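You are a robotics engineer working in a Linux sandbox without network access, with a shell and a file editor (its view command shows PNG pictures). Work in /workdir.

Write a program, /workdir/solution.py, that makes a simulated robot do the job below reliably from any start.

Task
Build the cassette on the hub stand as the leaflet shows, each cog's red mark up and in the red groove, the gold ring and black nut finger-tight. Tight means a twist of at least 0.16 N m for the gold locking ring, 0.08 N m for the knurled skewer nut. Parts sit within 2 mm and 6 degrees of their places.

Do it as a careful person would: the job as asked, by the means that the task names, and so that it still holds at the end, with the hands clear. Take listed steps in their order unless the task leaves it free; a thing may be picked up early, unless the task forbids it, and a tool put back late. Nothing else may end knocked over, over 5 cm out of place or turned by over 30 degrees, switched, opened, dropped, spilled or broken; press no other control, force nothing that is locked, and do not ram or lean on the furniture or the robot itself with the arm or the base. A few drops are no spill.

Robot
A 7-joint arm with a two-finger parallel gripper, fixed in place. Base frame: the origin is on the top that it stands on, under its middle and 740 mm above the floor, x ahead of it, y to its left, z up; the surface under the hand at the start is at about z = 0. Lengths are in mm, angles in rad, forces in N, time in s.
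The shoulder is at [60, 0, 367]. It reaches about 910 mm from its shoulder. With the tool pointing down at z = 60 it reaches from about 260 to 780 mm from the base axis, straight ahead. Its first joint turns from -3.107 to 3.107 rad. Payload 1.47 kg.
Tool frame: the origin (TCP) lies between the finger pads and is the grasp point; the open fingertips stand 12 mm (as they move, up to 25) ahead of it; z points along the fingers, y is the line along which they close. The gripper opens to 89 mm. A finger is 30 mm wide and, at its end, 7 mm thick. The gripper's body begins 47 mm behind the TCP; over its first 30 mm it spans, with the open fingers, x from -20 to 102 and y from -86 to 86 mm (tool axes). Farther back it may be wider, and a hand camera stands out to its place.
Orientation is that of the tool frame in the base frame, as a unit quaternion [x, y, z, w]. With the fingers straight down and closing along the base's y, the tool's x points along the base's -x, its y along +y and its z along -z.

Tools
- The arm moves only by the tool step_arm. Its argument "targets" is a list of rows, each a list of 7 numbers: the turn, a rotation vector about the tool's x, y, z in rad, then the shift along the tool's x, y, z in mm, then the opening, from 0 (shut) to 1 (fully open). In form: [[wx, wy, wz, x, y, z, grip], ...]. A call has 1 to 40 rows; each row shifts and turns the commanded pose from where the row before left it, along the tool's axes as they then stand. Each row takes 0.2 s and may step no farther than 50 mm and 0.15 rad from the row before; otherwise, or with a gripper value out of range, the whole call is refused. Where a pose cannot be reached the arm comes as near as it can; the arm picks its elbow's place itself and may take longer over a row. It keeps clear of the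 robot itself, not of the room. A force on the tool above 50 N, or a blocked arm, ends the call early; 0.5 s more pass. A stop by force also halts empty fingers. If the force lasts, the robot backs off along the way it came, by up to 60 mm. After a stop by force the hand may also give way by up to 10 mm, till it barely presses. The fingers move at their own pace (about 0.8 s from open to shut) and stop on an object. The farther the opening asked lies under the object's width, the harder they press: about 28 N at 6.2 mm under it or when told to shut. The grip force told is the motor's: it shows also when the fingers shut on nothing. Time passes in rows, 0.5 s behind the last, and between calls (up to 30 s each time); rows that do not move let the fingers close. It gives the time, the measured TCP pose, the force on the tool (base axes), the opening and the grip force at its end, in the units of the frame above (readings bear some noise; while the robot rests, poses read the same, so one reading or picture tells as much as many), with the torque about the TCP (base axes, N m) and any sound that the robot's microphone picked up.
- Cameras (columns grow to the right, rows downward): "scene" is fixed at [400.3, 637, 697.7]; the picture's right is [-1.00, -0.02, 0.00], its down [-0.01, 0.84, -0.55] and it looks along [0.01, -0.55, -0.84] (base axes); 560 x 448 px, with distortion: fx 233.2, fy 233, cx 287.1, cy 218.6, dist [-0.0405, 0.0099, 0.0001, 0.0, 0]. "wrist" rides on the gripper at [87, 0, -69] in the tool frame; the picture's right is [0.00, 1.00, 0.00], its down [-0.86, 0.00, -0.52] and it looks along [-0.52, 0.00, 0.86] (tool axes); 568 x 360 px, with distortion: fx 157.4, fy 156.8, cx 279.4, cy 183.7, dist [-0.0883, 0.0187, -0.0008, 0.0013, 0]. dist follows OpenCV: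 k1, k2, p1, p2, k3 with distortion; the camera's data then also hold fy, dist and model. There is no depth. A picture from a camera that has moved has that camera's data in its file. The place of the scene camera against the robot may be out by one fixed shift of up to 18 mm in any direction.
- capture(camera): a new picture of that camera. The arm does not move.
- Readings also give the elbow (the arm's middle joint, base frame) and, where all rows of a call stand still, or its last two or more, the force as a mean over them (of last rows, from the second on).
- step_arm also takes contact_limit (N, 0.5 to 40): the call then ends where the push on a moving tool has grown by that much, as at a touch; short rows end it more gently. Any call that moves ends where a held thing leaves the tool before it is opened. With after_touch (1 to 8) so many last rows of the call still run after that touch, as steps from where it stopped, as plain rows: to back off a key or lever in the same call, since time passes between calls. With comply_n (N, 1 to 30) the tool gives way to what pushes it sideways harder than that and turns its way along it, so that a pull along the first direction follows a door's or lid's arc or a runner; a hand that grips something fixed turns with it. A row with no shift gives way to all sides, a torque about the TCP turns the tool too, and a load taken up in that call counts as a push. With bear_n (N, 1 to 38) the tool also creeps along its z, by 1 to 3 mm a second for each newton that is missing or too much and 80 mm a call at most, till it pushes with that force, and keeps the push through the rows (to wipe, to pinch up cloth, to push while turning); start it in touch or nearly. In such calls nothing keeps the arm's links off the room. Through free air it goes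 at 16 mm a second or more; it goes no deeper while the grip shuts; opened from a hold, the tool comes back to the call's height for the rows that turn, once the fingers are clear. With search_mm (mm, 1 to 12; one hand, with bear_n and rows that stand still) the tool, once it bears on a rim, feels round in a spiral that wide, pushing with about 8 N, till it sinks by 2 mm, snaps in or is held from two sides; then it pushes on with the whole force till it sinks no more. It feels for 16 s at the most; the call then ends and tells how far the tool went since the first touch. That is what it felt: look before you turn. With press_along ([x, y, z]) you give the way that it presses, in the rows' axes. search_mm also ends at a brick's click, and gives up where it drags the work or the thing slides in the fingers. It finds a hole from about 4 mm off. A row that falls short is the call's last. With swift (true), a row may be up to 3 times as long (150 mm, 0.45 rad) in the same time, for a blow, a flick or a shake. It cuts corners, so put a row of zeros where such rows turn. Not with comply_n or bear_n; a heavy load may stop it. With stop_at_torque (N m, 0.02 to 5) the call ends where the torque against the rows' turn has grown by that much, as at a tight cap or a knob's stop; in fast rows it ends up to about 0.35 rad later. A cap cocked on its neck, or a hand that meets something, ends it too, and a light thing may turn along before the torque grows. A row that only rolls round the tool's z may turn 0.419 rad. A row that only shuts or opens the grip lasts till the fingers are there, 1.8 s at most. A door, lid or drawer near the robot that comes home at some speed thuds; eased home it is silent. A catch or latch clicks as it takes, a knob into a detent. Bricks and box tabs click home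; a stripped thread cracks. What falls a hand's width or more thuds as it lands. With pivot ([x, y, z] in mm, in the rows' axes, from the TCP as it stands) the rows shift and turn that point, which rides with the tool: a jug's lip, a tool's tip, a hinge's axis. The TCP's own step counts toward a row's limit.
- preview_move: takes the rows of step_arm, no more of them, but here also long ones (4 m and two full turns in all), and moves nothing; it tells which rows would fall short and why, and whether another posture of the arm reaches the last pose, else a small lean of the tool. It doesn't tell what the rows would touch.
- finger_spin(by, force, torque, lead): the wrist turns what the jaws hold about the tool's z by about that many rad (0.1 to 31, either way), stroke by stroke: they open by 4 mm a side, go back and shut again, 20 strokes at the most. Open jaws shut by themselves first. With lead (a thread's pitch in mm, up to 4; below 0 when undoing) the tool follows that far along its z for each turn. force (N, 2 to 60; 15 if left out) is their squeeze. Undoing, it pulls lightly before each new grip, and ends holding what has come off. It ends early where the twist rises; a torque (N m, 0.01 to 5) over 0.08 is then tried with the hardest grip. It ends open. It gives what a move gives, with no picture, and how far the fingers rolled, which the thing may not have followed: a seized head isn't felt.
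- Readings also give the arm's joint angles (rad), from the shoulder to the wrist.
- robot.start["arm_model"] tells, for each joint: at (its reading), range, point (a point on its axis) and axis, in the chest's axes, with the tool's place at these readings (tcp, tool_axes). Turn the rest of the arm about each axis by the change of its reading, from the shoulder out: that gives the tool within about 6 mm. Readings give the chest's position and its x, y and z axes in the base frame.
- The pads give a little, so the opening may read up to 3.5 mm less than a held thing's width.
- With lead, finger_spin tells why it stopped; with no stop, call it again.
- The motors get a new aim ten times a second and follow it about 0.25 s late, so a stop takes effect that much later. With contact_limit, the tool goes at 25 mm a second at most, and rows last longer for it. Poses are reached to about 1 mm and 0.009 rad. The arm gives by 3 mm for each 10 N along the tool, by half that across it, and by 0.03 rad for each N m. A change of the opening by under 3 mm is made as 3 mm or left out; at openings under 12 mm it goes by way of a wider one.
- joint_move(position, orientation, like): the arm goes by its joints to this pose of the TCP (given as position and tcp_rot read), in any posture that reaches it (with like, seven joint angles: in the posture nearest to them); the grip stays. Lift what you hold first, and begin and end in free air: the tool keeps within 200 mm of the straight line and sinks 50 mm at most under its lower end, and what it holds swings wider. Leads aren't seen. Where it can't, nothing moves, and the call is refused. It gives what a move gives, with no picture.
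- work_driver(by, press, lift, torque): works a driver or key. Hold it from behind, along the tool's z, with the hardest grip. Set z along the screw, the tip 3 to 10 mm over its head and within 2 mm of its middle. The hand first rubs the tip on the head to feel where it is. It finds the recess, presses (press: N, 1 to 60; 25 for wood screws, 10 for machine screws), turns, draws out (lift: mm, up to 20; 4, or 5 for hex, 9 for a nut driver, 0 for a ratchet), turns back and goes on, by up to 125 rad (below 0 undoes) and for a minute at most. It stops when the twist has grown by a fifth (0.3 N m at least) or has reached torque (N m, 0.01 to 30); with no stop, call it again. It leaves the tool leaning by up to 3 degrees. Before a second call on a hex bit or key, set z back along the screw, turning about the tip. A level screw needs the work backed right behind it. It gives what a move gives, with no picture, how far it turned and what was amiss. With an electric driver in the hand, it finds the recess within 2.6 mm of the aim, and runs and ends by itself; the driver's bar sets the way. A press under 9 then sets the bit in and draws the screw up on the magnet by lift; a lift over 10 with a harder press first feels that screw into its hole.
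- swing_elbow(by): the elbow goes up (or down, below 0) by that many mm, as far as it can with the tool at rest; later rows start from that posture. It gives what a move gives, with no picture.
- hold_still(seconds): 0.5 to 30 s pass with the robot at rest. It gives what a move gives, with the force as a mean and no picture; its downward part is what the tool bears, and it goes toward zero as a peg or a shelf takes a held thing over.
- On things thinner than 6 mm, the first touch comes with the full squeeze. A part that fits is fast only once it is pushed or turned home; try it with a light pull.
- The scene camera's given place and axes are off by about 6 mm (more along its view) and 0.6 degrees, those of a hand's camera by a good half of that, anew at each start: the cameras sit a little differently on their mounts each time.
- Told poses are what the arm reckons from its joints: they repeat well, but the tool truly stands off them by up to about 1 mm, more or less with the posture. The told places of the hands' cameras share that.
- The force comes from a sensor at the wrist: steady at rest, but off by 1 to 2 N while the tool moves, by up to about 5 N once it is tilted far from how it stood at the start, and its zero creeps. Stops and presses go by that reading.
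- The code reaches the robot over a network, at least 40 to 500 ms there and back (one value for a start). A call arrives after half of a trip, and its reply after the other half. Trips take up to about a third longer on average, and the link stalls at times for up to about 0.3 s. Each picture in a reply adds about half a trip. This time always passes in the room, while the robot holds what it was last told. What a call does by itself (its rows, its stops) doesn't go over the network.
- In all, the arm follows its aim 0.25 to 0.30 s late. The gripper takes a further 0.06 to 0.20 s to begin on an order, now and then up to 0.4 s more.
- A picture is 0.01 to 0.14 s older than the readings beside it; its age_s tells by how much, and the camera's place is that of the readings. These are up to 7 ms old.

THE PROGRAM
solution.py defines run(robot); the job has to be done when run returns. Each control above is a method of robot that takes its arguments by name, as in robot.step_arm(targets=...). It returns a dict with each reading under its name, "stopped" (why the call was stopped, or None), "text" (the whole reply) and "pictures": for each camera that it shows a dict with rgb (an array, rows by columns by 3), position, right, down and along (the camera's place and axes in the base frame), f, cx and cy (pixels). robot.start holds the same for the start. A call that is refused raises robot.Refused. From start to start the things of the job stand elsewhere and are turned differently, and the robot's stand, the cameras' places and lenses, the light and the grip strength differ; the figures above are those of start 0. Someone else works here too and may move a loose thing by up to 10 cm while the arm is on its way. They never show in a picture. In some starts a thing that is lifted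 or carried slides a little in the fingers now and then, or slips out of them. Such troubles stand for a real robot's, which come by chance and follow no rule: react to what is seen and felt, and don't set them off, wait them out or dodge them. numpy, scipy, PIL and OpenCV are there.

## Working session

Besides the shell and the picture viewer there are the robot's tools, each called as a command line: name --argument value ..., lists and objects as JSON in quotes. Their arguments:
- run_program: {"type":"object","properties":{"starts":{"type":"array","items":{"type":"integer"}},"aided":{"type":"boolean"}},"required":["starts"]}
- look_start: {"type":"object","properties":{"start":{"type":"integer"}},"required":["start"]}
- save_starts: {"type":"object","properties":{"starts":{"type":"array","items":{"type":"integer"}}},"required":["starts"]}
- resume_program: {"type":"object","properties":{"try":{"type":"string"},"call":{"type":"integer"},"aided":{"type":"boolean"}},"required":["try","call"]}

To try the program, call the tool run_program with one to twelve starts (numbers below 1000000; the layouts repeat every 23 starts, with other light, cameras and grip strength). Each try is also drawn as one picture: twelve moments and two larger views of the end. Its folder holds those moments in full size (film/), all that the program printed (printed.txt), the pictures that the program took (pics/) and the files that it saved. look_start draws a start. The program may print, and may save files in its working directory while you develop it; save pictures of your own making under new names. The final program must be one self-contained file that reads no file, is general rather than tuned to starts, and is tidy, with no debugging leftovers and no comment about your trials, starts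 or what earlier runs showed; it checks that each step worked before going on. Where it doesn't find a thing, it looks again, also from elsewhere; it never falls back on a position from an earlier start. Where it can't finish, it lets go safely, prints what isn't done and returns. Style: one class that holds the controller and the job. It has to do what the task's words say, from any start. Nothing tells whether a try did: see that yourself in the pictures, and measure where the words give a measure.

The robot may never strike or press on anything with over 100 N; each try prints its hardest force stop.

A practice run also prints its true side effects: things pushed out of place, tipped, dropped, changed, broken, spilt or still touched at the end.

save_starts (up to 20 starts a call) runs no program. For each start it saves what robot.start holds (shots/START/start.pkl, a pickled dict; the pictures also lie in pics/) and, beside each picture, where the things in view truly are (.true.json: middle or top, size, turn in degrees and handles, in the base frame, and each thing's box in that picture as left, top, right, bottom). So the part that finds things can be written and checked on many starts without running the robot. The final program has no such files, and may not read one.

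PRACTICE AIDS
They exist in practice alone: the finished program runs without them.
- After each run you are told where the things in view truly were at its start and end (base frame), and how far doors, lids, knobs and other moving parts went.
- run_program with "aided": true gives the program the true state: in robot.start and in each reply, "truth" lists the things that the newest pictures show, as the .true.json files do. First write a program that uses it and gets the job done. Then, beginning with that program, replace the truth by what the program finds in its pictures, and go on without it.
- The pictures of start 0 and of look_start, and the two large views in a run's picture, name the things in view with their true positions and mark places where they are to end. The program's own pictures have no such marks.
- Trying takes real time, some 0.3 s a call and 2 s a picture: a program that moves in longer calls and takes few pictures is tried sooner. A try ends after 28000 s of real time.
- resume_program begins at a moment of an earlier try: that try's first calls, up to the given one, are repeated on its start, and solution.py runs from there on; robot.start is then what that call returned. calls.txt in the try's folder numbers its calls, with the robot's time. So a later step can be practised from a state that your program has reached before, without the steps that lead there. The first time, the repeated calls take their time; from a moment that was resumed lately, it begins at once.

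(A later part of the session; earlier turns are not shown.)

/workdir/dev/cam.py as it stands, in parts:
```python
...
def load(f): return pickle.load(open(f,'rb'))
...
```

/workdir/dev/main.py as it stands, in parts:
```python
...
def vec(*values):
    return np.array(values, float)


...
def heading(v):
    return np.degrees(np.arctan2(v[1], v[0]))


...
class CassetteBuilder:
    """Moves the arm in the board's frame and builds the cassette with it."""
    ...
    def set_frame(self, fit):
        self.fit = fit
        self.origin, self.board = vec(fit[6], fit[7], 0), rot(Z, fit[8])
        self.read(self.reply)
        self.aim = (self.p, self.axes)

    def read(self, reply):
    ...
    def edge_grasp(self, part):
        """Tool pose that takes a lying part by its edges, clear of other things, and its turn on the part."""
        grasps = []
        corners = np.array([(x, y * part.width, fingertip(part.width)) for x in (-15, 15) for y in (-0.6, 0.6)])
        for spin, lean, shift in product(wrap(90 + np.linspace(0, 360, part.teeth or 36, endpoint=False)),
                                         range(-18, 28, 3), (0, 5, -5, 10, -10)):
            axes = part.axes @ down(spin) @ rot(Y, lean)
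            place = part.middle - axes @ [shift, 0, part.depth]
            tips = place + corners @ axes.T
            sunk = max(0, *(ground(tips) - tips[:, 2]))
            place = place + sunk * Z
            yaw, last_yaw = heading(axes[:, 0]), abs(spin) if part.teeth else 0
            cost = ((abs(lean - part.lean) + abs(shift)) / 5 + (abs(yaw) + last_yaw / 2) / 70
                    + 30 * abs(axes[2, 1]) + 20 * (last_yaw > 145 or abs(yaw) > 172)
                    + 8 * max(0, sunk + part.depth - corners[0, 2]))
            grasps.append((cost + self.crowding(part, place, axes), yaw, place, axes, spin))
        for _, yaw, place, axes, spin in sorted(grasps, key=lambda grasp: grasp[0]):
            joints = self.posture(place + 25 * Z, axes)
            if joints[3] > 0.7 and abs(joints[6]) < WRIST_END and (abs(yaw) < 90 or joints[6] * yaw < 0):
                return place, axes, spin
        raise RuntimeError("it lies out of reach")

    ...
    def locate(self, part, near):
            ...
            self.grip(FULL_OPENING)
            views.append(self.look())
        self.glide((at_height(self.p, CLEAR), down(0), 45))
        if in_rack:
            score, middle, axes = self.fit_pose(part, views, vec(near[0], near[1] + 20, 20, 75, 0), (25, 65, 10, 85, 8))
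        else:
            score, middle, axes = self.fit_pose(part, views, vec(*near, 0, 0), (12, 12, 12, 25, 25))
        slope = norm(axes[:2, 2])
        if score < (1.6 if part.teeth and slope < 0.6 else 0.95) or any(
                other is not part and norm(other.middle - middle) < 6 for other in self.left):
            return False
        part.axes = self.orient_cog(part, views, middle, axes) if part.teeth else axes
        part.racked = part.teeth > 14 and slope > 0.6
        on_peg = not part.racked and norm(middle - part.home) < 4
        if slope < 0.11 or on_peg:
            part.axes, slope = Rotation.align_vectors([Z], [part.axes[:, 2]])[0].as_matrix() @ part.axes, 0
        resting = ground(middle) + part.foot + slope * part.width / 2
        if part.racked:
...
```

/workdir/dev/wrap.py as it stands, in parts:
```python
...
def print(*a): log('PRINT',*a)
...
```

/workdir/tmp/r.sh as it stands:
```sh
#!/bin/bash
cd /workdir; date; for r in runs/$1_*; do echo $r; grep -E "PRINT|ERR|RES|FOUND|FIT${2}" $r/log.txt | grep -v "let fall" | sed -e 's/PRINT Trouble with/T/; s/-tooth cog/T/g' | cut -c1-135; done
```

```bash
cd /workdir && sed -i 's/if score < (1.6 if part.teeth and slope < 0.6 else 0.95)/if score < (1.35 if part.teeth and slope < 0.6 else 0.95)/; s/norm(other.middle - middle) < 6 for other/norm(other.middle - middle) < 3 for other/' dev/main.py && cat dev/main.py dev/wrap.py > solution.py && cat tmp/fake.py | head -40 && time python tmp/fake.py 2>&1 | tail -5
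python - <<'E'
exec(open('/workdir/dev/main.py').read())
import pickle,time
class R: start=pickle.load(open('/workdir/shots/1/start.pkl','rb'))
s=CassetteBuilder(R); d=pickle.load(open('/workdir/runs/030_start1/p015.pkl','rb')); s.set_frame(d['fit'])
for p in s.left[:-1]:
    if not p.racked:
        t=time.time(); pl,ax,spin=s.edge_grasp(p); print(p.name,((p.middle-pl)@ax).round(1),round(heading(ax[:,0])),ax[:,2].round(2),round(spin),round(time.time()-t,1))
p=s.left[4]; p.middle=vec(-39.9,101,13.5); p.lean=0
pl,ax,spin=s.edge_grasp(p); print(p.name,pl,((p.middle-pl)@ax).round(1),round(heading(ax[:,0])),ax[:,2].round(2),round(spin))
E
```

```text
# replays a recorded survey, then follows commands ideally: catches crashes only
import sys,pickle,glob,os,numpy as np
from scipy.spatial.transform import Rotation as R
os.makedirs('/tmp/fk',exist_ok=True); os.chdir('/tmp/fk')
src=open('/workdir/solution.py').read(); G={'__name__':'sol'}; exec(src,G)
run='/workdir/runs/026_start37'; P={int(f[-7:-4]):pickle.load(open(f,'rb')) for f in glob.glob(run+'/p[0-9]*.pkl')}
class Robot:
    class Refused(Exception): pass
    def __init__(s):
        s.start=pickle.load(open('/workdir/shots/14/start.pkl','rb')); s.o=dict(s.start); s.last=None
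    def out(s):
        s.o['time']+=1; s.o.update(stopped=None,text=''); return dict(s.o)
    def step_arm(s,targets,**k):
        for r in targets:
            assert np.linalg.norm(r[3:6])<=50.01 and 0<=r[6]<=1,r
            q=R.from_quat(s.o['tcp_rot']); s.o['position']=list(s.o['position']+q.apply(r[3:6])); s.o['tcp_rot']=list((q*R.from_rotvec(r[:3])).as_quat())
        g=r[6]*88.9; s.o['finger_gap']=(g+7 if g else 1.6) if len(targets)==1 and g<s.o['finger_gap']-9 else s.o['finger_gap'] if g==s.last else g; s.last=g
        return s.out()
    def joint_move(s,position,orientation,like): s.o.update(position=position,tcp_rot=orientation); s.o['joint angles']=like; return s.out()
    def capture(s,camera):
        f=P[17]['fit']; p=(s.o['position']-np.r_[f[6:8],0])@G['rot']([0,0,1],f[8])
        b=min(P.values(),key=lambda q:np.linalg.norm(q['p']-p)); return dict(pictures={camera:b['raw']},truth=b['truth'])
G['CassetteBuilder'].survey=lambda s:(s.set_frame(P[17]['fit']),s.jump(np.array([0,40,110.]),G['down'](0)))
G['run'](Robot()); os.system("grep -E 'PRINT|ERR|==|RES|FOUND' log.txt | cut -c1-120 | uniq | head -30")
== spacer 1
PRINT Trouble with spacer 1: its hole is not round the skewer
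PRINT Trouble with spacer 1: it is not in sight
PRINT Stopped: spacer 1 could not be fitted. Not done: spacer 1, the 32-tooth cog, spacer 2, the 28-tooth cog, spacer 3,
spacer 1 [ 0.   0.  17.5] 0 [-0.1  -0.   -0.99] 0 0.7
spacer 2 [ 0.   0.  17.5] 0 [-0.1  -0.   -0.99] 0 0.7
spacer 3 [-0.   0.  17.5] 0 [ 0.1  -0.   -0.99] 0 0.7
spacer 4 [-0.   0.  17.5] 0 [ 0.1  -0.   -0.99] 0 0.7
spacer 5 [-0.   0.  17.5] 0 [ 0.1  -0.   -0.99] 0 0.7
spacer 6 [-0.   0.  17.5] 0 [ 0.1  -0.   -0.99] 0 0.7
spacer 7 [ 0.  -0.  20.3] 0 [ 0.21 -0.   -0.98] 0 1.2
the 14-tooth cog [ 0.  -0.  18.1] -64 [-0. -0. -1.] -39 0.3
the 12-tooth cog [ 0.  -0.  19.5] 40 [ 0. -0. -1.] 0 0.3
the gold ring [ 0.  -0.  18.5] -10 [-0. -0. -1.] -10 0.7
spacer 3 [-43.62876331  90.75530699  36.95187408] [-9.7 -0.  24. ] -110 [ 0.02  0.05 -1.  ] -110
real	0m20.309s
user	0m19.158s
sys	0m1.085s
```

```bash
cd /workdir && sed -i 's|cost = ((abs(lean - part.lean) + abs(shift)) / 5 + |cost = (abs(lean - part.lean) / 5 + (shift / 5) ** 2 + |' dev/main.py && grep -n "shift / 5" dev/main.py && cat dev/main.py dev/wrap.py > solution.py && python -c "exec(open('dev/main.py').read())"
```

```text
550:            cost = (abs(lean - part.lean) / 5 + (shift / 5) ** 2 + (abs(yaw) + last_yaw / 2) / 70
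```

run_program --starts '[100,101,102,103,104,105,106,107,108,109,110,111]' --aided true

```text
start 100: the program ran to its end; ended at 1010 s after 518 calls; force stops 0; side effects: none; picture: runs/031_start100/film.png
truly, at the start (base frame, mm): cog spacer middle [324.0, -241.0, 24.0], turned -4.0 degrees; thirty two tooth cog middle [779.0, -20.0, 78.0], turned 176.0 degrees; cog spacer middle [402.0, -247.0, 24.0], turned -4.0 degrees; twenty eight tooth cog middle [370.0, 8.0, 70.0], turned 176.0 degrees; cog spacer middle [479.0, -252.0, 24.0], turned -4.0 degrees; twenty four tooth cog middle [776.0, -67.0, 62.0], turned 176.0 degrees; cog spacer middle [557.0, -257.0, 24.0], turned -4.0 degrees; twenty one tooth cog middle [367.0, -39.0, 56.0], turned 176.0 degrees; cog spacer middle [635.0, -263.0, 24.0], turned -4.0 degrees; eighteen tooth cog middle [364.0, -86.0, 50.0], turned 176.0 degrees; cog spacer middle [713.0, -268.0, 24.0], turned -4.0 degrees; sixteen tooth cog middle [773.0, -114.0, 46.0], turned 176.0 degrees; cog spacer middle [791.0, -273.0, 24.0], turned -4.0 degrees; fourteen tooth cog middle [762.0, -191.0, 21.0], turned -29.0 degrees; twelve tooth cog middle [363.0, -164.0, 22.0], turned 36.0 degrees; gold locking ring middle [467.0, -181.0, 25.0], turned -4.0 degrees
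truly, at the end (base frame, mm): thirty two tooth cog middle [570.0, -65.0, 130.0], turned -4.0 degrees; twenty eight tooth cog middle [570.0, -65.0, 135.0], turned -4.0 degrees; twenty four tooth cog middle [570.0, -65.0, 139.0], turned -4.0 degrees; twenty one tooth cog middle [570.0, -65.0, 144.0], turned -4.0 degrees; eighteen tooth cog middle [570.0, -65.0, 149.0], turned -4.0 degrees; sixteen tooth cog middle [574.0, -72.0, 163.0], turned 10.0 degrees; cog spacer middle [790.0, -273.0, 24.0], turned -13.0 degrees; fourteen tooth cog middle [762.0, -191.0, 21.0], turned -29.0 degrees; twelve tooth cog middle [363.0, -163.0, 22.0], turned 36.0 degrees; gold locking ring middle [467.0, -180.0, 25.0], turned -4.0 degrees; knurled skewer nut middle [688.0, -128.0, 22.0], turned 3.0 degrees; cassette board middle [565.0, -135.0, 14.0], turned -4.0 degrees; hub stand middle [570.0, -65.0, 101.0], turned -4.0 degrees; yellow cycling jersey middle [1073.0, -102.0, 35.0], its own corners (two of the hem, then the upper outer ends) [[1134.0, -81.0, 1.0], [1081.0, -125.0, 1.0], [968.0, -83.0, 1.0], [1051.0, -61.0, 1.0]], the middle of its top edge [1059.0, -79.0, 77.0], 17% lying open

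start 101: the program ran to its end; ended at 967 s after 415 calls; force stops 0; side effects: none; picture: runs/031_start101/film.png
truly, at the start (base frame, mm): cog spacer middle [362.0, 68.0, 24.0], turned 38.0 degrees; thirty two tooth cog middle [552.0, 536.0, 78.0], turned -142.0 degrees; cog spacer middle [424.0, 116.0, 24.0], turned 38.0 degrees; twenty eight tooth cog middle [230.0, 284.0, 70.0], turned -142.0 degrees; cog spacer middle [485.0, 164.0, 24.0], turned 38.0 degrees; twenty four tooth cog middle [581.0, 499.0, 62.0], turned -142.0 degrees; cog spacer middle [546.0, 212.0, 24.0], turned 38.0 degrees; twenty one tooth cog middle [259.0, 247.0, 56.0], turned -142.0 degrees; cog spacer middle [608.0, 260.0, 24.0], turned 38.0 degrees; eighteen tooth cog middle [288.0, 210.0, 50.0], turned -142.0 degrees; cog spacer middle [669.0, 308.0, 24.0], turned 38.0 degrees; sixteen tooth cog middle [610.0, 462.0, 46.0], turned -142.0 degrees; cog spacer middle [731.0, 356.0, 24.0], turned 38.0 degrees; fourteen tooth cog middle [654.0, 398.0, 21.0], turned 13.0 degrees; twelve tooth cog middle [340.0, 151.0, 22.0], turned 78.0 degrees; gold locking ring middle [428.0, 208.0, 25.0], turned 38.0 degrees
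truly, at the end (base frame, mm): thirty two tooth cog middle [428.0, 363.0, 130.0], turned 38.0 degrees; twenty eight tooth cog middle [428.0, 363.0, 135.0], turned 38.0 degrees; twenty four tooth cog middle [428.0, 363.0, 139.0], turned 38.0 degrees; twenty one tooth cog middle [428.0, 363.0, 144.0], turned 37.0 degrees; eighteen tooth cog middle [428.0, 363.0, 149.0], turned 37.0 degrees; sixteen tooth cog middle [428.0, 363.0, 153.0], turned 38.0 degrees; fourteen tooth cog middle [428.0, 363.0, 158.0], turned 37.0 degrees; twelve tooth cog middle [428.0, 363.0, 161.0], turned 37.0 degrees; gold locking ring middle [428.0, 363.0, 163.0], turned -163.0 degrees; knurled skewer nut middle [376.0, 267.0, 22.0], turned -69.0 degrees; hub stand middle [428.0, 363.0, 101.0], turned 38.0 degrees; cassette board middle [471.0, 308.0, 14.0], turned 38.0 degrees; cassette leaflet middle [310.0, 613.0, 133.0], turned 21.0 degrees; rusty bearing middle [183.0, 343.0, 24.0], turned -142.0 degrees; scrap tray middle [91.0, 290.0, 13.0], turned 38.0 degrees

start 102: the program ran to its end; ended at 790 s after 408 calls; force stops 0; side effects: none; picture: runs/031_start102/film.png
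truly, at the start (base frame, mm): cog spacer middle [328.0, -63.0, 24.0], turned 3.0 degrees; thirty two tooth cog middle [753.0, 213.0, 78.0], turned -177.0 degrees; cog spacer middle [406.0, -59.0, 24.0], turned 3.0 degrees; twenty eight tooth cog middle [343.0, 190.0, 70.0], turned -177.0 degrees; cog spacer middle [484.0, -54.0, 24.0], turned 3.0 degrees; twenty four tooth cog middle [755.0, 166.0, 62.0], turned -177.0 degrees; cog spacer middle [562.0, -50.0, 24.0], turned 3.0 degrees; twenty one tooth cog middle [346.0, 143.0, 56.0], turned -177.0 degrees; cog spacer middle [640.0, -46.0, 24.0], turned 3.0 degrees; eighteen tooth cog middle [348.0, 96.0, 50.0], turned -177.0 degrees; cog spacer middle [717.0, -41.0, 24.0], turned 3.0 degrees; sixteen tooth cog middle [758.0, 119.0, 46.0], turned -177.0 degrees; cog spacer middle [795.0, -37.0, 24.0], turned 3.0 degrees; fourteen tooth cog middle [757.0, 41.0, 21.0], turned -22.0 degrees; twelve tooth cog middle [358.0, 19.0, 22.0], turned 43.0 degrees; gold locking ring middle [463.0, 15.0, 25.0], turned 3.0 degrees
truly, at the end (base frame, mm): thirty two tooth cog middle [551.0, 142.0, 130.0], turned 3.0 degrees; twenty eight tooth cog middle [551.0, 142.0, 135.0], turned 3.0 degrees; twenty four tooth cog middle [551.0, 142.0, 139.0], turned 3.0 degrees; twenty one tooth cog middle [551.0, 142.0, 144.0], turned 3.0 degrees; eighteen tooth cog middle [551.0, 142.0, 149.0], turned 2.0 degrees; sixteen tooth cog middle [551.0, 142.0, 153.0], turned 2.0 degrees; fourteen tooth cog middle [551.0, 142.0, 158.0], turned 2.0 degrees; twelve tooth cog middle [551.0, 142.0, 161.0], turned 2.0 degrees; gold locking ring middle [551.0, 142.0, 163.0], turned 167.0 degrees; knurled skewer nut middle [442.0, 96.0, 22.0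], turned 127.0 degrees; hub stand middle [551.0, 142.0, 101.0], turned 3.0 degrees; cassette board middle [555.0, 72.0, 14.0], turned 3.0 degrees; rusty bearing middle [339.0, 265.0, 24.0], turned -177.0 degrees; cassette leaflet middle [593.0, 447.0, 133.0], turned 7.0 degrees; scrap tray middle [234.0, 275.0, 13.0], turned 3.0 degrees

start 103: the program ran to its end; ended at 922 s after 419 calls; force stops 0; side effects: none; picture: runs/031_start103/film.png
truly, at the start (base frame, mm): cog spacer middle [315.0, -191.0, 24.0], turned 4.0 degrees; thirty two tooth cog middle [734.0, 94.0, 78.0], turned -176.0 degrees; cog spacer middle [393.0, -185.0, 24.0], turned 4.0 degrees; twenty eight tooth cog middle [325.0, 63.0, 70.0], turned -176.0 degrees; cog spacer middle [470.0, -179.0, 24.0], turned 4.0 degrees; twenty four tooth cog middle [737.0, 47.0, 62.0], turned -176.0 degrees; cog spacer middle [548.0, -173.0, 24.0], turned 4.0 degrees; twenty one tooth cog middle [328.0, 16.0, 56.0], turned -176.0 degrees; cog spacer middle [626.0, -167.0, 24.0], turned 4.0 degrees; eighteen tooth cog middle [332.0, -31.0, 50.0], turned -176.0 degrees; cog spacer middle [704.0, -161.0, 24.0], turned 4.0 degrees; sixteen tooth cog middle [741.0, 0.0, 46.0], turned -176.0 degrees; cog spacer middle [781.0, -155.0, 24.0], turned 4.0 degrees; fourteen tooth cog middle [742.0, -78.0, 21.0], turned -21.0 degrees; twelve tooth cog middle [343.0, -108.0, 22.0], turned 44.0 degrees; gold locking ring middle [448.0, -110.0, 25.0], turned 4.0 degrees
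truly, at the end (base frame, mm): thirty two tooth cog middle [534.0, 19.0, 130.0], turned 4.0 degrees; twenty eight tooth cog middle [534.0, 18.0, 135.0], turned 4.0 degrees; twenty four tooth cog middle [534.0, 19.0, 139.0], turned 4.0 degrees; twenty one tooth cog middle [534.0, 18.0, 144.0], turned 4.0 degrees; eighteen tooth cog middle [534.0, 18.0, 149.0], turned 4.0 degrees; sixteen tooth cog middle [534.0, 18.0, 153.0], turned 4.0 degrees; fourteen tooth cog middle [534.0, 18.0, 158.0], turned 3.0 degrees; twelve tooth cog middle [534.0, 18.0, 161.0], turned 4.0 degrees; gold locking ring middle [534.0, 18.0, 163.0], turned 140.0 degrees; knurled skewer nut middle [634.0, -20.0, 22.0], turned 131.0 degrees; hub stand middle [534.0, 18.0, 101.0], turned 4.0 degrees; cassette board middle [539.0, -51.0, 14.0], turned 4.0 degrees; rusty bearing middle [319.0, 138.0, 24.0], turned -176.0 degrees; cassette leaflet middle [603.0, 339.0, 133.0], turned 2.0 degrees; scrap tray middle [213.0, 145.0, 13.0], turned 4.0 degrees

start 104: the program ran to its end; ended at 454 s after 219 calls; force stops 0; side effects: none; picture: runs/031_start104/film.png
truly, at the start (base frame, mm): cog spacer middle [324.0, -63.0, 24.0], turned 0.0 degrees; thirty two tooth cog middle [762.0, 190.0, 78.0], turned -180.0 degrees; cog spacer middle [402.0, -63.0, 24.0], turned 0.0 degrees; twenty eight tooth cog middle [352.0, 189.0, 70.0], turned -180.0 degrees; cog spacer middle [480.0, -63.0, 24.0], turned 0.0 degrees; twenty four tooth cog middle [762.0, 143.0, 62.0], turned -180.0 degrees; cog spacer middle [558.0, -62.0, 24.0], turned 0.0 degrees; twenty one tooth cog middle [352.0, 142.0, 56.0], turned -180.0 degrees; cog spacer middle [636.0, -62.0, 24.0], turned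 0.0 degrees; eighteen tooth cog middle [352.0, 95.0, 50.0], turned -180.0 degrees; cog spacer middle [714.0, -62.0, 24.0], turned 0.0 degrees; sixteen tooth cog middle [762.0, 96.0, 46.0], turned -180.0 degrees; cog spacer middle [792.0, -61.0, 24.0], turned 0.0 degrees; fourteen tooth cog middle [757.0, 19.0, 21.0], turned -25.0 degrees; twelve tooth cog middle [357.0, 17.0, 22.0], turned 40.0 degrees; gold locking ring middle [462.0, 7.0, 25.0], turned 0.0 degrees
truly, at the end (base frame, mm): thirty two tooth cog middle [557.0, 130.0, 130.0], turned 0.0 degrees; twenty eight tooth cog middle [557.0, 130.0, 135.0], turned 0.0 degrees; twenty four tooth cog middle [557.0, 130.0, 139.0], turned -1.0 degrees; twenty one tooth cog middle [557.0, 130.0, 144.0], turned 0.0 degrees; cog spacer middle [557.0, 129.0, 147.0], turned 0.0 degrees; eighteen tooth cog middle [352.0, 96.0, 50.0], turned -180.0 degrees; cog spacer middle [714.0, -62.0, 24.0], turned 0.0 degrees; sixteen tooth cog middle [762.0, 96.0, 46.0], turned -180.0 degrees; cog spacer middle [792.0, -61.0, 24.0], turned 0.0 degrees; fourteen tooth cog middle [757.0, 19.0, 21.0], turned -25.0 degrees; twelve tooth cog middle [357.0, 17.0, 22.0], turned 40.0 degrees; gold locking ring middle [462.0, 7.0, 25.0], turned 0.0 degrees; knurled skewer nut middle [433.0, 161.0, 22.0], turned -1.0 degrees; rusty bearing middle [351.0, 264.0, 24.0], turned -180.0 degrees; hub stand middle [557.0, 130.0, 101.0], turned 0.0 degrees; scrap tray middle [246.0, 278.0, 13.0], turned 0.0 degrees

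start 105: the program ran to its end; ended at 311 s after 147 calls; force stops 0; side effects: none; picture: runs/031_start105/film.png
truly, at the start (base frame, mm): cog spacer middle [295.0, -125.0, 24.0], turned -6.0 degrees; thirty two tooth cog middle [757.0, 82.0, 78.0], turned 174.0 degrees; cog spacer middle [373.0, -133.0, 24.0], turned -6.0 degrees; twenty eight tooth cog middle [349.0, 122.0, 70.0], turned 174.0 degrees; cog spacer middle [450.0, -141.0, 24.0], turned -6.0 degrees; twenty four tooth cog middle [752.0, 35.0, 62.0], turned 174.0 degrees; cog spacer middle [528.0, -148.0, 24.0], turned -6.0 degrees; twenty one tooth cog middle [344.0, 76.0, 56.0], turned 174.0 degrees; cog spacer middle [606.0, -156.0, 24.0], turned -6.0 degrees; eighteen tooth cog middle [340.0, 29.0, 50.0], turned 174.0 degrees; cog spacer middle [683.0, -164.0, 24.0], turned -6.0 degrees; sixteen tooth cog middle [748.0, -12.0, 46.0], turned 174.0 degrees; cog spacer middle [761.0, -172.0, 24.0], turned -6.0 degrees; fourteen tooth cog middle [735.0, -89.0, 21.0], turned -31.0 degrees; twelve tooth cog middle [337.0, -49.0, 22.0], turned 34.0 degrees; gold locking ring middle [440.0, -69.0, 25.0], turned -6.0 degrees
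truly, at the end (base frame, mm): thirty two tooth cog middle [547.0, 43.0, 130.0], turned -6.0 degrees; cog spacer middle [547.0, 43.0, 132.0], turned -6.0 degrees; twenty eight tooth cog middle [355.0, 185.0, 28.0], turned 179.0 degrees; cog spacer middle [450.0, -141.0, 24.0], turned -6.0 degrees; twenty four tooth cog middle [752.0, 35.0, 62.0], turned 174.0 degrees; cog spacer middle [528.0, -148.0, 24.0], turned -6.0 degrees; twenty one tooth cog middle [344.0, 76.0, 56.0], turned 174.0 degrees; cog spacer middle [605.0, -156.0, 24.0], turned -6.0 degrees; eighteen tooth cog middle [339.0, 29.0, 50.0], turned 174.0 degrees; cog spacer middle [683.0, -164.0, 24.0], turned -6.0 degrees; sixteen tooth cog middle [747.0, -12.0, 46.0], turned 174.0 degrees; cog spacer middle [761.0, -172.0, 24.0], turned -6.0 degrees; fourteen tooth cog middle [735.0, -89.0, 21.0], turned -31.0 degrees; twelve tooth cog middle [337.0, -49.0, 22.0], turned 34.0 degrees; gold locking ring middle [440.0, -69.0, 25.0], turned -6.0 degrees; knurled skewer nut middle [654.0, 62.0, 22.0], turned 88.0 degrees

start 106: the program ran to its end; ended at 890 s after 414 calls; force stops 0; side effects: none; picture: runs/031_start106/film.png
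truly, at the start (base frame, mm): cog spacer middle [426.0, -68.0, 24.0], turned 40.0 degrees; thirty two tooth cog middle [596.0, 408.0, 78.0], turned -140.0 degrees; cog spacer middle [485.0, -18.0, 24.0], turned 40.0 degrees; twenty eight tooth cog middle [284.0, 142.0, 70.0], turned -140.0 degrees; cog spacer middle [544.0, 33.0, 24.0], turned 40.0 degrees; twenty four tooth cog middle [627.0, 372.0, 62.0], turned -140.0 degrees; cog spacer middle [604.0, 83.0, 24.0], turned 40.0 degrees; twenty one tooth cog middle [315.0, 106.0, 56.0], turned -140.0 degrees; cog spacer middle [663.0, 134.0, 24.0], turned 40.0 degrees; eighteen tooth cog middle [345.0, 71.0, 50.0], turned -140.0 degrees; cog spacer middle [722.0, 185.0, 24.0], turned 40.0 degrees; sixteen tooth cog middle [657.0, 336.0, 46.0], turned -140.0 degrees; cog spacer middle [782.0, 235.0, 24.0], turned 40.0 degrees; fourteen tooth cog middle [704.0, 274.0, 21.0], turned 15.0 degrees; twelve tooth cog middle [400.0, 15.0, 22.0], turned 80.0 degrees; gold locking ring middle [486.0, 75.0, 25.0], turned 40.0 degrees
truly, at the end (base frame, mm): thirty two tooth cog middle [479.0, 229.0, 130.0], turned 40.0 degrees; twenty eight tooth cog middle [479.0, 229.0, 135.0], turned 40.0 degrees; twenty four tooth cog middle [479.0, 229.0, 139.0], turned 40.0 degrees; twenty one tooth cog middle [479.0, 229.0, 144.0], turned 40.0 degrees; eighteen tooth cog middle [479.0, 230.0, 149.0], turned 40.0 degrees; sixteen tooth cog middle [479.0, 230.0, 153.0], turned 40.0 degrees; fourteen tooth cog middle [479.0, 230.0, 158.0], turned 39.0 degrees; twelve tooth cog middle [479.0, 230.0, 161.0], turned 39.0 degrees; gold locking ring middle [479.0, 230.0, 163.0], turned 162.0 degrees; knurled skewer nut middle [361.0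, 221.0, 22.0], turned 24.0 degrees; hub stand middle [479.0, 230.0, 101.0], turned 40.0 degrees; cassette board middle [525.0, 176.0, 14.0], turned 40.0 degrees; rusty bearing middle [236.0, 199.0, 24.0], turned -140.0 degrees; cassette leaflet middle [390.0, 537.0, 133.0], turned 30.0 degrees; scrap tray middle [146.0, 143.0, 13.0], turned 40.0 degrees

start 107: the program ran to its end; ended at 847 s after 417 calls; force stops 0; side effects: none; picture: runs/031_start107/film.png
truly, at the start (base frame, mm): cog spacer middle [333.0, -81.0, 24.0], turned -2.0 degrees; thirty two tooth cog middle [779.0, 158.0, 78.0], turned 178.0 degrees; cog spacer middle [411.0, -83.0, 24.0], turned -2.0 degrees; twenty eight tooth cog middle [369.0, 170.0, 70.0], turned 178.0 degrees; cog spacer middle [489.0, -86.0, 24.0], turned -2.0 degrees; twenty four tooth cog middle [777.0, 111.0, 62.0], turned 178.0 degrees; cog spacer middle [567.0, -88.0, 24.0], turned -2.0 degrees; twenty one tooth cog middle [367.0, 123.0, 56.0], turned 178.0 degrees; cog spacer middle [645.0, -90.0, 24.0], turned -2.0 degrees; eighteen tooth cog middle [366.0, 76.0, 50.0], turned 178.0 degrees; cog spacer middle [723.0, -92.0, 24.0], turned -2.0 degrees; sixteen tooth cog middle [776.0, 64.0, 46.0], turned 178.0 degrees; cog spacer middle [801.0, -94.0, 24.0], turned -2.0 degrees; fourteen tooth cog middle [769.0, -13.0, 21.0], turned -27.0 degrees; twelve tooth cog middle [369.0, -2.0, 22.0], turned 38.0 degrees; gold locking ring middle [474.0, -15.0, 25.0], turned -2.0 degrees
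truly, at the end (base frame, mm): thirty two tooth cog middle [572.0, 104.0, 130.0], turned -2.0 degrees; twenty eight tooth cog middle [572.0, 104.0, 135.0], turned -2.0 degrees; twenty four tooth cog middle [572.0, 104.0, 139.0], turned -2.0 degrees; twenty one tooth cog middle [572.0, 104.0, 144.0], turned -2.0 degrees; eighteen tooth cog middle [572.0, 104.0, 149.0], turned -2.0 degrees; sixteen tooth cog middle [572.0, 104.0, 153.0], turned -2.0 degrees; fourteen tooth cog middle [572.0, 104.0, 158.0], turned -2.0 degrees; twelve tooth cog middle [572.0, 104.0, 161.0], turned -2.0 degrees; gold locking ring middle [572.0, 104.0, 163.0], turned 147.0 degrees; knurled skewer nut middle [526.0, -8.0, 22.0], turned -109.0 degrees; hub stand middle [572.0, 104.0, 101.0], turned -2.0 degrees; cassette board middle [570.0, 34.0, 14.0], turned -2.0 degrees; cassette leaflet middle [658.0, 358.0, 133.0], turned 10.0 degrees; rusty bearing middle [371.0, 245.0, 24.0], turned 178.0 degrees; scrap tray middle [266.0, 263.0, 13.0], turned -2.0 degrees

start 108: the program ran to its end; ended at 820 s after 415 calls; force stops 0; side effects: none; picture: runs/031_start108/film.png
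truly, at the start (base frame, mm): cog spacer middle [287.0, -101.0, 24.0], turned 6.0 degrees; thirty two tooth cog middle [696.0, 197.0, 78.0], turned -174.0 degrees; cog spacer middle [364.0, -93.0, 24.0], turned 6.0 degrees; twenty eight tooth cog middle [288.0, 152.0, 70.0], turned -174.0 degrees; cog spacer middle [442.0, -84.0, 24.0], turned 6.0 degrees; twenty four tooth cog middle [701.0, 150.0, 62.0], turned -174.0 degrees; cog spacer middle [520.0, -76.0, 24.0], turned 6.0 degrees; twenty one tooth cog middle [293.0, 105.0, 56.0], turned -174.0 degrees; cog spacer middle [597.0, -67.0, 24.0], turned 6.0 degrees; eighteen tooth cog middle [299.0, 59.0, 50.0], turned -174.0 degrees; cog spacer middle [675.0, -59.0, 24.0], turned 6.0 degrees; sixteen tooth cog middle [706.0, 104.0, 46.0], turned -174.0 degrees; cog spacer middle [752.0, -50.0, 24.0], turned 6.0 degrees; fourteen tooth cog middle [710.0, 26.0, 21.0], turned -19.0 degrees; twelve tooth cog middle [312.0, -18.0, 22.0], turned 46.0 degrees; gold locking ring middle [417.0, -17.0, 25.0], turned 6.0 degrees
truly, at the end (base frame, mm): thirty two tooth cog middle [499.0, 115.0, 130.0], turned 6.0 degrees; twenty eight tooth cog middle [499.0, 115.0, 135.0], turned 6.0 degrees; twenty four tooth cog middle [499.0, 115.0, 139.0], turned 6.0 degrees; twenty one tooth cog middle [499.0, 115.0, 144.0], turned 6.0 degrees; eighteen tooth cog middle [499.0, 115.0, 149.0], turned 5.0 degrees; sixteen tooth cog middle [499.0, 115.0, 153.0], turned 6.0 degrees; fourteen tooth cog middle [499.0, 115.0, 158.0], turned 6.0 degrees; twelve tooth cog middle [499.0, 115.0, 161.0], turned 5.0 degrees; gold locking ring middle [499.0, 115.0, 163.0], turned 136.0 degrees; knurled skewer nut middle [576.0, -116.0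, 10.0], turned -167.0 degrees; hub stand middle [499.0, 115.0, 101.0], turned 6.0 degrees; cassette board middle [506.0, 45.0, 14.0], turned 6.0 degrees; rusty bearing middle [280.0, 227.0, 24.0], turned -174.0 degrees; cassette leaflet middle [607.0, 404.0, 133.0], turned 3.0 degrees; scrap tray middle [174.0, 230.0, 13.0], turned 6.0 degrees

start 109: the program ran to its end; ended at 1087 s after 539 calls; force stops 0; side effects: none; picture: runs/031_start109/film.png
truly, at the start (base frame, mm): cog spacer middle [353.0, -11.0, 24.0], turned 39.0 degrees; thirty two tooth cog middle [534.0, 462.0, 78.0], turned -141.0 degrees; cog spacer middle [413.0, 38.0, 24.0], turned 39.0 degrees; twenty eight tooth cog middle [216.0, 202.0, 70.0], turned -141.0 degrees; cog spacer middle [474.0, 88.0, 24.0], turned 39.0 degrees; twenty four tooth cog middle [563.0, 425.0, 62.0], turned -141.0 degrees; cog spacer middle [534.0, 137.0, 24.0], turned 39.0 degrees; twenty one tooth cog middle [246.0, 166.0, 56.0], turned -141.0 degrees; cog spacer middle [594.0, 186.0, 24.0], turned 39.0 degrees; eighteen tooth cog middle [275.0, 129.0, 50.0], turned -141.0 degrees; cog spacer middle [655.0, 236.0, 24.0], turned 39.0 degrees; sixteen tooth cog middle [593.0, 389.0, 46.0], turned -141.0 degrees; cog spacer middle [715.0, 285.0, 24.0], turned 39.0 degrees; fourteen tooth cog middle [638.0, 325.0, 21.0], turned 14.0 degrees; twelve tooth cog middle [328.0, 72.0, 22.0], turned 79.0 degrees; gold locking ring middle [416.0, 131.0, 25.0], turned 39.0 degrees
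truly, at the end (base frame, mm): thirty two tooth cog middle [413.0, 286.0, 130.0], turned 39.0 degrees; twenty eight tooth cog middle [413.0, 286.0, 135.0], turned 39.0 degrees; twenty four tooth cog middle [413.0, 286.0, 139.0], turned 39.0 degrees; twenty one tooth cog middle [413.0, 286.0, 144.0], turned 38.0 degrees; eighteen tooth cog middle [413.0, 286.0, 149.0], turned 39.0 degrees; sixteen tooth cog middle [413.0, 286.0, 153.0], turned 39.0 degrees; fourteen tooth cog middle [413.0, 286.0, 158.0], turned 38.0 degrees; twelve tooth cog middle [413.0, 286.0, 161.0], turned 38.0 degrees; gold locking ring middle [413.0, 286.0, 163.0], turned 162.0 degrees; knurled skewer nut middle [413.0, 286.0, 185.0], turned -13.0 degrees; hub stand middle [413.0, 286.0, 101.0], turned 39.0 degrees; cassette board middle [457.0, 232.0, 14.0], turned 39.0 degrees; rusty bearing middle [168.0, 261.0, 24.0], turned -141.0 degrees; cassette leaflet middle [286.0, 562.0, 133.0], turned 30.0 degrees; scrap tray middle [78.0, 206.0, 13.0], turned 39.0 degrees

start 110: the program ran to its end; ended at 905 s after 428 calls; force stops 0; side effects: none; picture: runs/031_start110/film.png
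truly, at the start (base frame, mm): cog spacer middle [347.0, -181.0, 24.0], turned 3.0 degrees; thirty two tooth cog middle [772.0, 94.0, 78.0], turned -177.0 degrees; cog spacer middle [425.0, -177.0, 24.0], turned 3.0 degrees; twenty eight tooth cog middle [363.0, 72.0, 70.0], turned -177.0 degrees; cog spacer middle [503.0, -173.0, 24.0], turned 3.0 degrees; twenty four tooth cog middle [775.0, 47.0, 62.0], turned -177.0 degrees; cog spacer middle [581.0, -169.0, 24.0], turned 3.0 degrees; twenty one tooth cog middle [365.0, 25.0, 56.0], turned -177.0 degrees; cog spacer middle [659.0, -165.0, 24.0], turned 3.0 degrees; eighteen tooth cog middle [368.0, -22.0, 50.0], turned -177.0 degrees; cog spacer middle [736.0, -160.0, 24.0], turned 3.0 degrees; sixteen tooth cog middle [777.0, 0.0, 46.0], turned -177.0 degrees; cog spacer middle [814.0, -156.0, 24.0], turned 3.0 degrees; fourteen tooth cog middle [776.0, -78.0, 21.0], turned -22.0 degrees; twelve tooth cog middle [377.0, -99.0, 22.0], turned 43.0 degrees; gold locking ring middle [482.0, -104.0, 25.0], turned 3.0 degrees
truly, at the end (base frame, mm): thirty two tooth cog middle [571.0, 23.0, 130.0], turned 3.0 degrees; twenty eight tooth cog middle [571.0, 23.0, 135.0], turned 3.0 degrees; twenty four tooth cog middle [571.0, 23.0, 139.0], turned 2.0 degrees; twenty one tooth cog middle [571.0, 23.0, 144.0], turned 3.0 degrees; eighteen tooth cog middle [573.0, 17.0, 161.0], turned -4.0 degrees; cog spacer middle [738.0, -160.0, 24.0], turned 11.0 degrees; sixteen tooth cog middle [777.0, 0.0, 46.0], turned -177.0 degrees; cog spacer middle [814.0, -156.0, 24.0], turned 3.0 degrees; fourteen tooth cog middle [776.0, -78.0, 21.0], turned -22.0 degrees; twelve tooth cog middle [377.0, -99.0, 22.0], turned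 43.0 degrees; gold locking ring middle [482.0, -104.0, 25.0], turned 3.0 degrees; knurled skewer nut middle [608.0, -76.0, 22.0], turned -6.0 degrees; cassette board middle [574.0, -47.0, 14.0], turned 3.0 degrees; hub stand middle [571.0, 23.0, 101.0], turned 3.0 degrees; yellow cycling jersey middle [1074.0, 48.0, 35.0], its own corners (two of the hem, then the upper outer ends) [[1132.0, 76.0, 1.0], [1084.0, 26.0, 1.0], [967.0, 54.0, 1.0], [1047.0, 86.0, 1.0]], the middle of its top edge [1057.0, 69.0, 77.0], 17% lying open

start 111: the program ran to its end; ended at 867 s after 424 calls; force stops 0; side effects: none; picture: runs/031_start111/film.png
truly, at the start (base frame, mm): cog spacer middle [302.0, -227.0, 24.0], turned 1.0 degrees; thirty two tooth cog middle [735.0, 34.0, 78.0], turned -179.0 degrees; cog spacer middle [380.0, -225.0, 24.0], turned 1.0 degrees; twenty eight tooth cog middle [325.0, 25.0, 70.0], turned -179.0 degrees; cog spacer middle [458.0, -224.0, 24.0], turned 1.0 degrees; twenty four tooth cog middle [736.0, -13.0, 62.0], turned -179.0 degrees; cog spacer middle [536.0, -222.0, 24.0], turned 1.0 degrees; twenty one tooth cog middle [326.0, -22.0, 56.0], turned -179.0 degrees; cog spacer middle [614.0, -220.0, 24.0], turned 1.0 degrees; eighteen tooth cog middle [327.0, -69.0, 50.0], turned -179.0 degrees; cog spacer middle [691.0, -219.0, 24.0], turned 1.0 degrees; sixteen tooth cog middle [737.0, -60.0, 46.0], turned -179.0 degrees; cog spacer middle [769.0, -217.0, 24.0], turned 1.0 degrees; fourteen tooth cog middle [734.0, -138.0, 21.0], turned -24.0 degrees; twelve tooth cog middle [334.0, -146.0, 22.0], turned 41.0 degrees; gold locking ring middle [439.0, -154.0, 25.0], turned 1.0 degrees
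truly, at the end (base frame, mm): thirty two tooth cog middle [531.0, -29.0, 130.0], turned 1.0 degrees; twenty eight tooth cog middle [531.0, -28.0, 135.0], turned 1.0 degrees; twenty four tooth cog middle [531.0, -28.0, 139.0], turned 1.0 degrees; twenty one tooth cog middle [531.0, -28.0, 144.0], turned 0.0 degrees; eighteen tooth cog middle [531.0, -29.0, 149.0], turned 0.0 degrees; sixteen tooth cog middle [531.0, -29.0, 153.0], turned 0.0 degrees; fourteen tooth cog middle [531.0, -28.0, 158.0], turned 0.0 degrees; twelve tooth cog middle [531.0, -28.0, 161.0], turned 0.0 degrees; gold locking ring middle [531.0, -29.0, 163.0], turned 166.0 degrees; knurled skewer nut middle [552.0, -161.0, 22.0], turned 171.0 degrees; hub stand middle [531.0, -29.0, 101.0], turned 1.0 degrees; cassette board middle [532.0, -99.0, 14.0], turned 1.0 degrees; cassette leaflet middle [674.0, 215.0, 133.0], turned 10.0 degrees; rusty bearing middle [324.0, 101.0, 24.0], turned -179.0 degrees; scrap tray middle [218.0, 113.0, 13.0], turned 1.0 degrees
```

```bash
cd /workdir && tmp/r.sh 031
```

```text
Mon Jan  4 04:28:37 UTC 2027
runs/031_start100
T spacer 7: its hole is not round the skewer
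FIT 1.59 (234.5 1.1 23.6) (-0.02 0.00 1.00)
FOUND (234.0 0.0 23.5) n (0.00 -0.00 1.00) mark (0.00 -1.00 -0.00) ['cog space(233.8 0.6 24.0) yaw -7 tilt 0']
T spacer 7: its hole is not round the skewer
FIT 1.6 (233.8 -0.9 23.3) (-0.03 0.00 1.00)
FOUND (234.0 0.0 23.5) n (-0.00 -0.00 1.00) mark (0.00 -1.00 0.00) ['cog space(234.0 -1.4 24.0) yaw -7 tilt 0']
T spacer 7: its hole is not round the skewer
FIT 1.59 (233.7 0.8 23.5) (0.01 0.00 1.00)
FOUND (234.0 0.0 23.5) n (-0.00 -0.00 1.00) mark (-0.00 -1.00 -0.00) ['cog space(232.8 0.6 24.0) yaw -8 tilt 0']
T spacer 7: it does not go on
FIT 1.59 (234.3 0.9 23.5) (-0.00 0.02 1.00)
FOUND (234.0 0.0 23.5) n (0.00 -0.00 1.00) mark (0.00 -1.00 -0.00) ['cog space(233.8 0.6 24.0) yaw -8 tilt 0']
T spacer 7: it does not go on
PRINT Stopped: spacer 7 could not be fitted. Not done: spacer 7, the 14T, the 12T, the gold ring, the skewer nut
runs/031_start101
PRINT Stopped: the gold ring does not get tight. Not done: the gold ring, the skewer nut
runs/031_start102
PRINT Stopped: the gold ring does not get tight. Not done: the gold ring, the skewer nut
runs/031_start103
PRINT Stopped: the gold ring does not get tight. Not done: the gold ring, the skewer nut
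runs/031_start104
PRINT Stopped: it found no way there; nothing moved. Not done: the 18T, spacer 6, the 16T, spacer 7, the 14T, the 12T, the gold ring, t
runs/031_start105
T spacer 1: it does not go on
FIT 1.56 (-233.2 -0.2 23.0) (0.01 -0.03 1.00)
FOUND (-234.0 0.0 23.5) n (0.00 0.00 1.00) mark (0.00 -1.00 -0.00) ['cog space(-233.3 -0.0 24.0) yaw -0 tilt 0']
PRINT Stopped: it found no way there; nothing moved. Not done: the 28T, spacer 3, the 24T, spacer 4, the 21T, spacer 5, the 18T, spacer
runs/031_start106
PRINT Stopped: the gold ring does not get tight. Not done: the gold ring, the skewer nut
runs/031_start107
PRINT Stopped: the gold ring does not get tight. Not done: the gold ring, the skewer nut
runs/031_start108
PRINT Stopped: the gold ring does not get tight. Not done: the gold ring, the skewer nut
runs/031_start109
T the skewer nut: it is not in sight
T the skewer nut: it is not in sight
T the skewer nut: it is not in sight
FOUND (104.1 206.7 22.0) n (0.00 0.00 1.00) mark (-0.00 -1.00 -0.00) []
runs/031_start110
T spacer 6: its hole is not round the skewer
FIT 1.52 (155.7 -1.0 23.0) (0.02 -0.01 1.00)
FOUND (156.0 0.0 23.5) n (-0.00 0.00 1.00) mark (0.00 -1.00 0.00) ['cog space(156.4 -0.3 24.0) yaw 4 tilt 0']
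T spacer 6: it does not go on
FIT 1.56 (156.1 -0.5 22.9) (0.02 -0.02 1.00)
FOUND (156.0 0.0 23.5) n (-0.00 0.00 1.00) mark (0.00 -1.00 0.00) ['cog space(156.4 -0.3 24.0) yaw 6 tilt 0']
T spacer 6: its hole is not round the skewer
FIT 1.55 (156.1 -0.5 22.6) (0.01 -0.02 1.00)
FOUND (156.0 0.0 23.5) n (0.00 0.00 1.00) mark (0.00 -1.00 0.00) ['cog space(156.4 0.7 24.0) yaw 7 tilt 0']
T spacer 6: its hole is not round the skewer
FIT 1.52 (157.0 -0.3 22.9) (-0.00 -0.03 1.00)
FOUND (156.0 0.0 23.5) n (-0.00 -0.00 1.00) mark (-0.00 -1.00 -0.00) ['cog space(157.4 0.7 24.0) yaw 8 tilt 0']
T spacer 6: its hole is not round the skewer
PRINT Stopped: spacer 6 could not be fitted. Not done: spacer 6, the 16T, spacer 7, the 14T, the 12T, the gold ring, the skewer nut
runs/031_start111
PRINT Stopped: the gold ring does not get tight. Not done: the gold ring, the skewer nut
```

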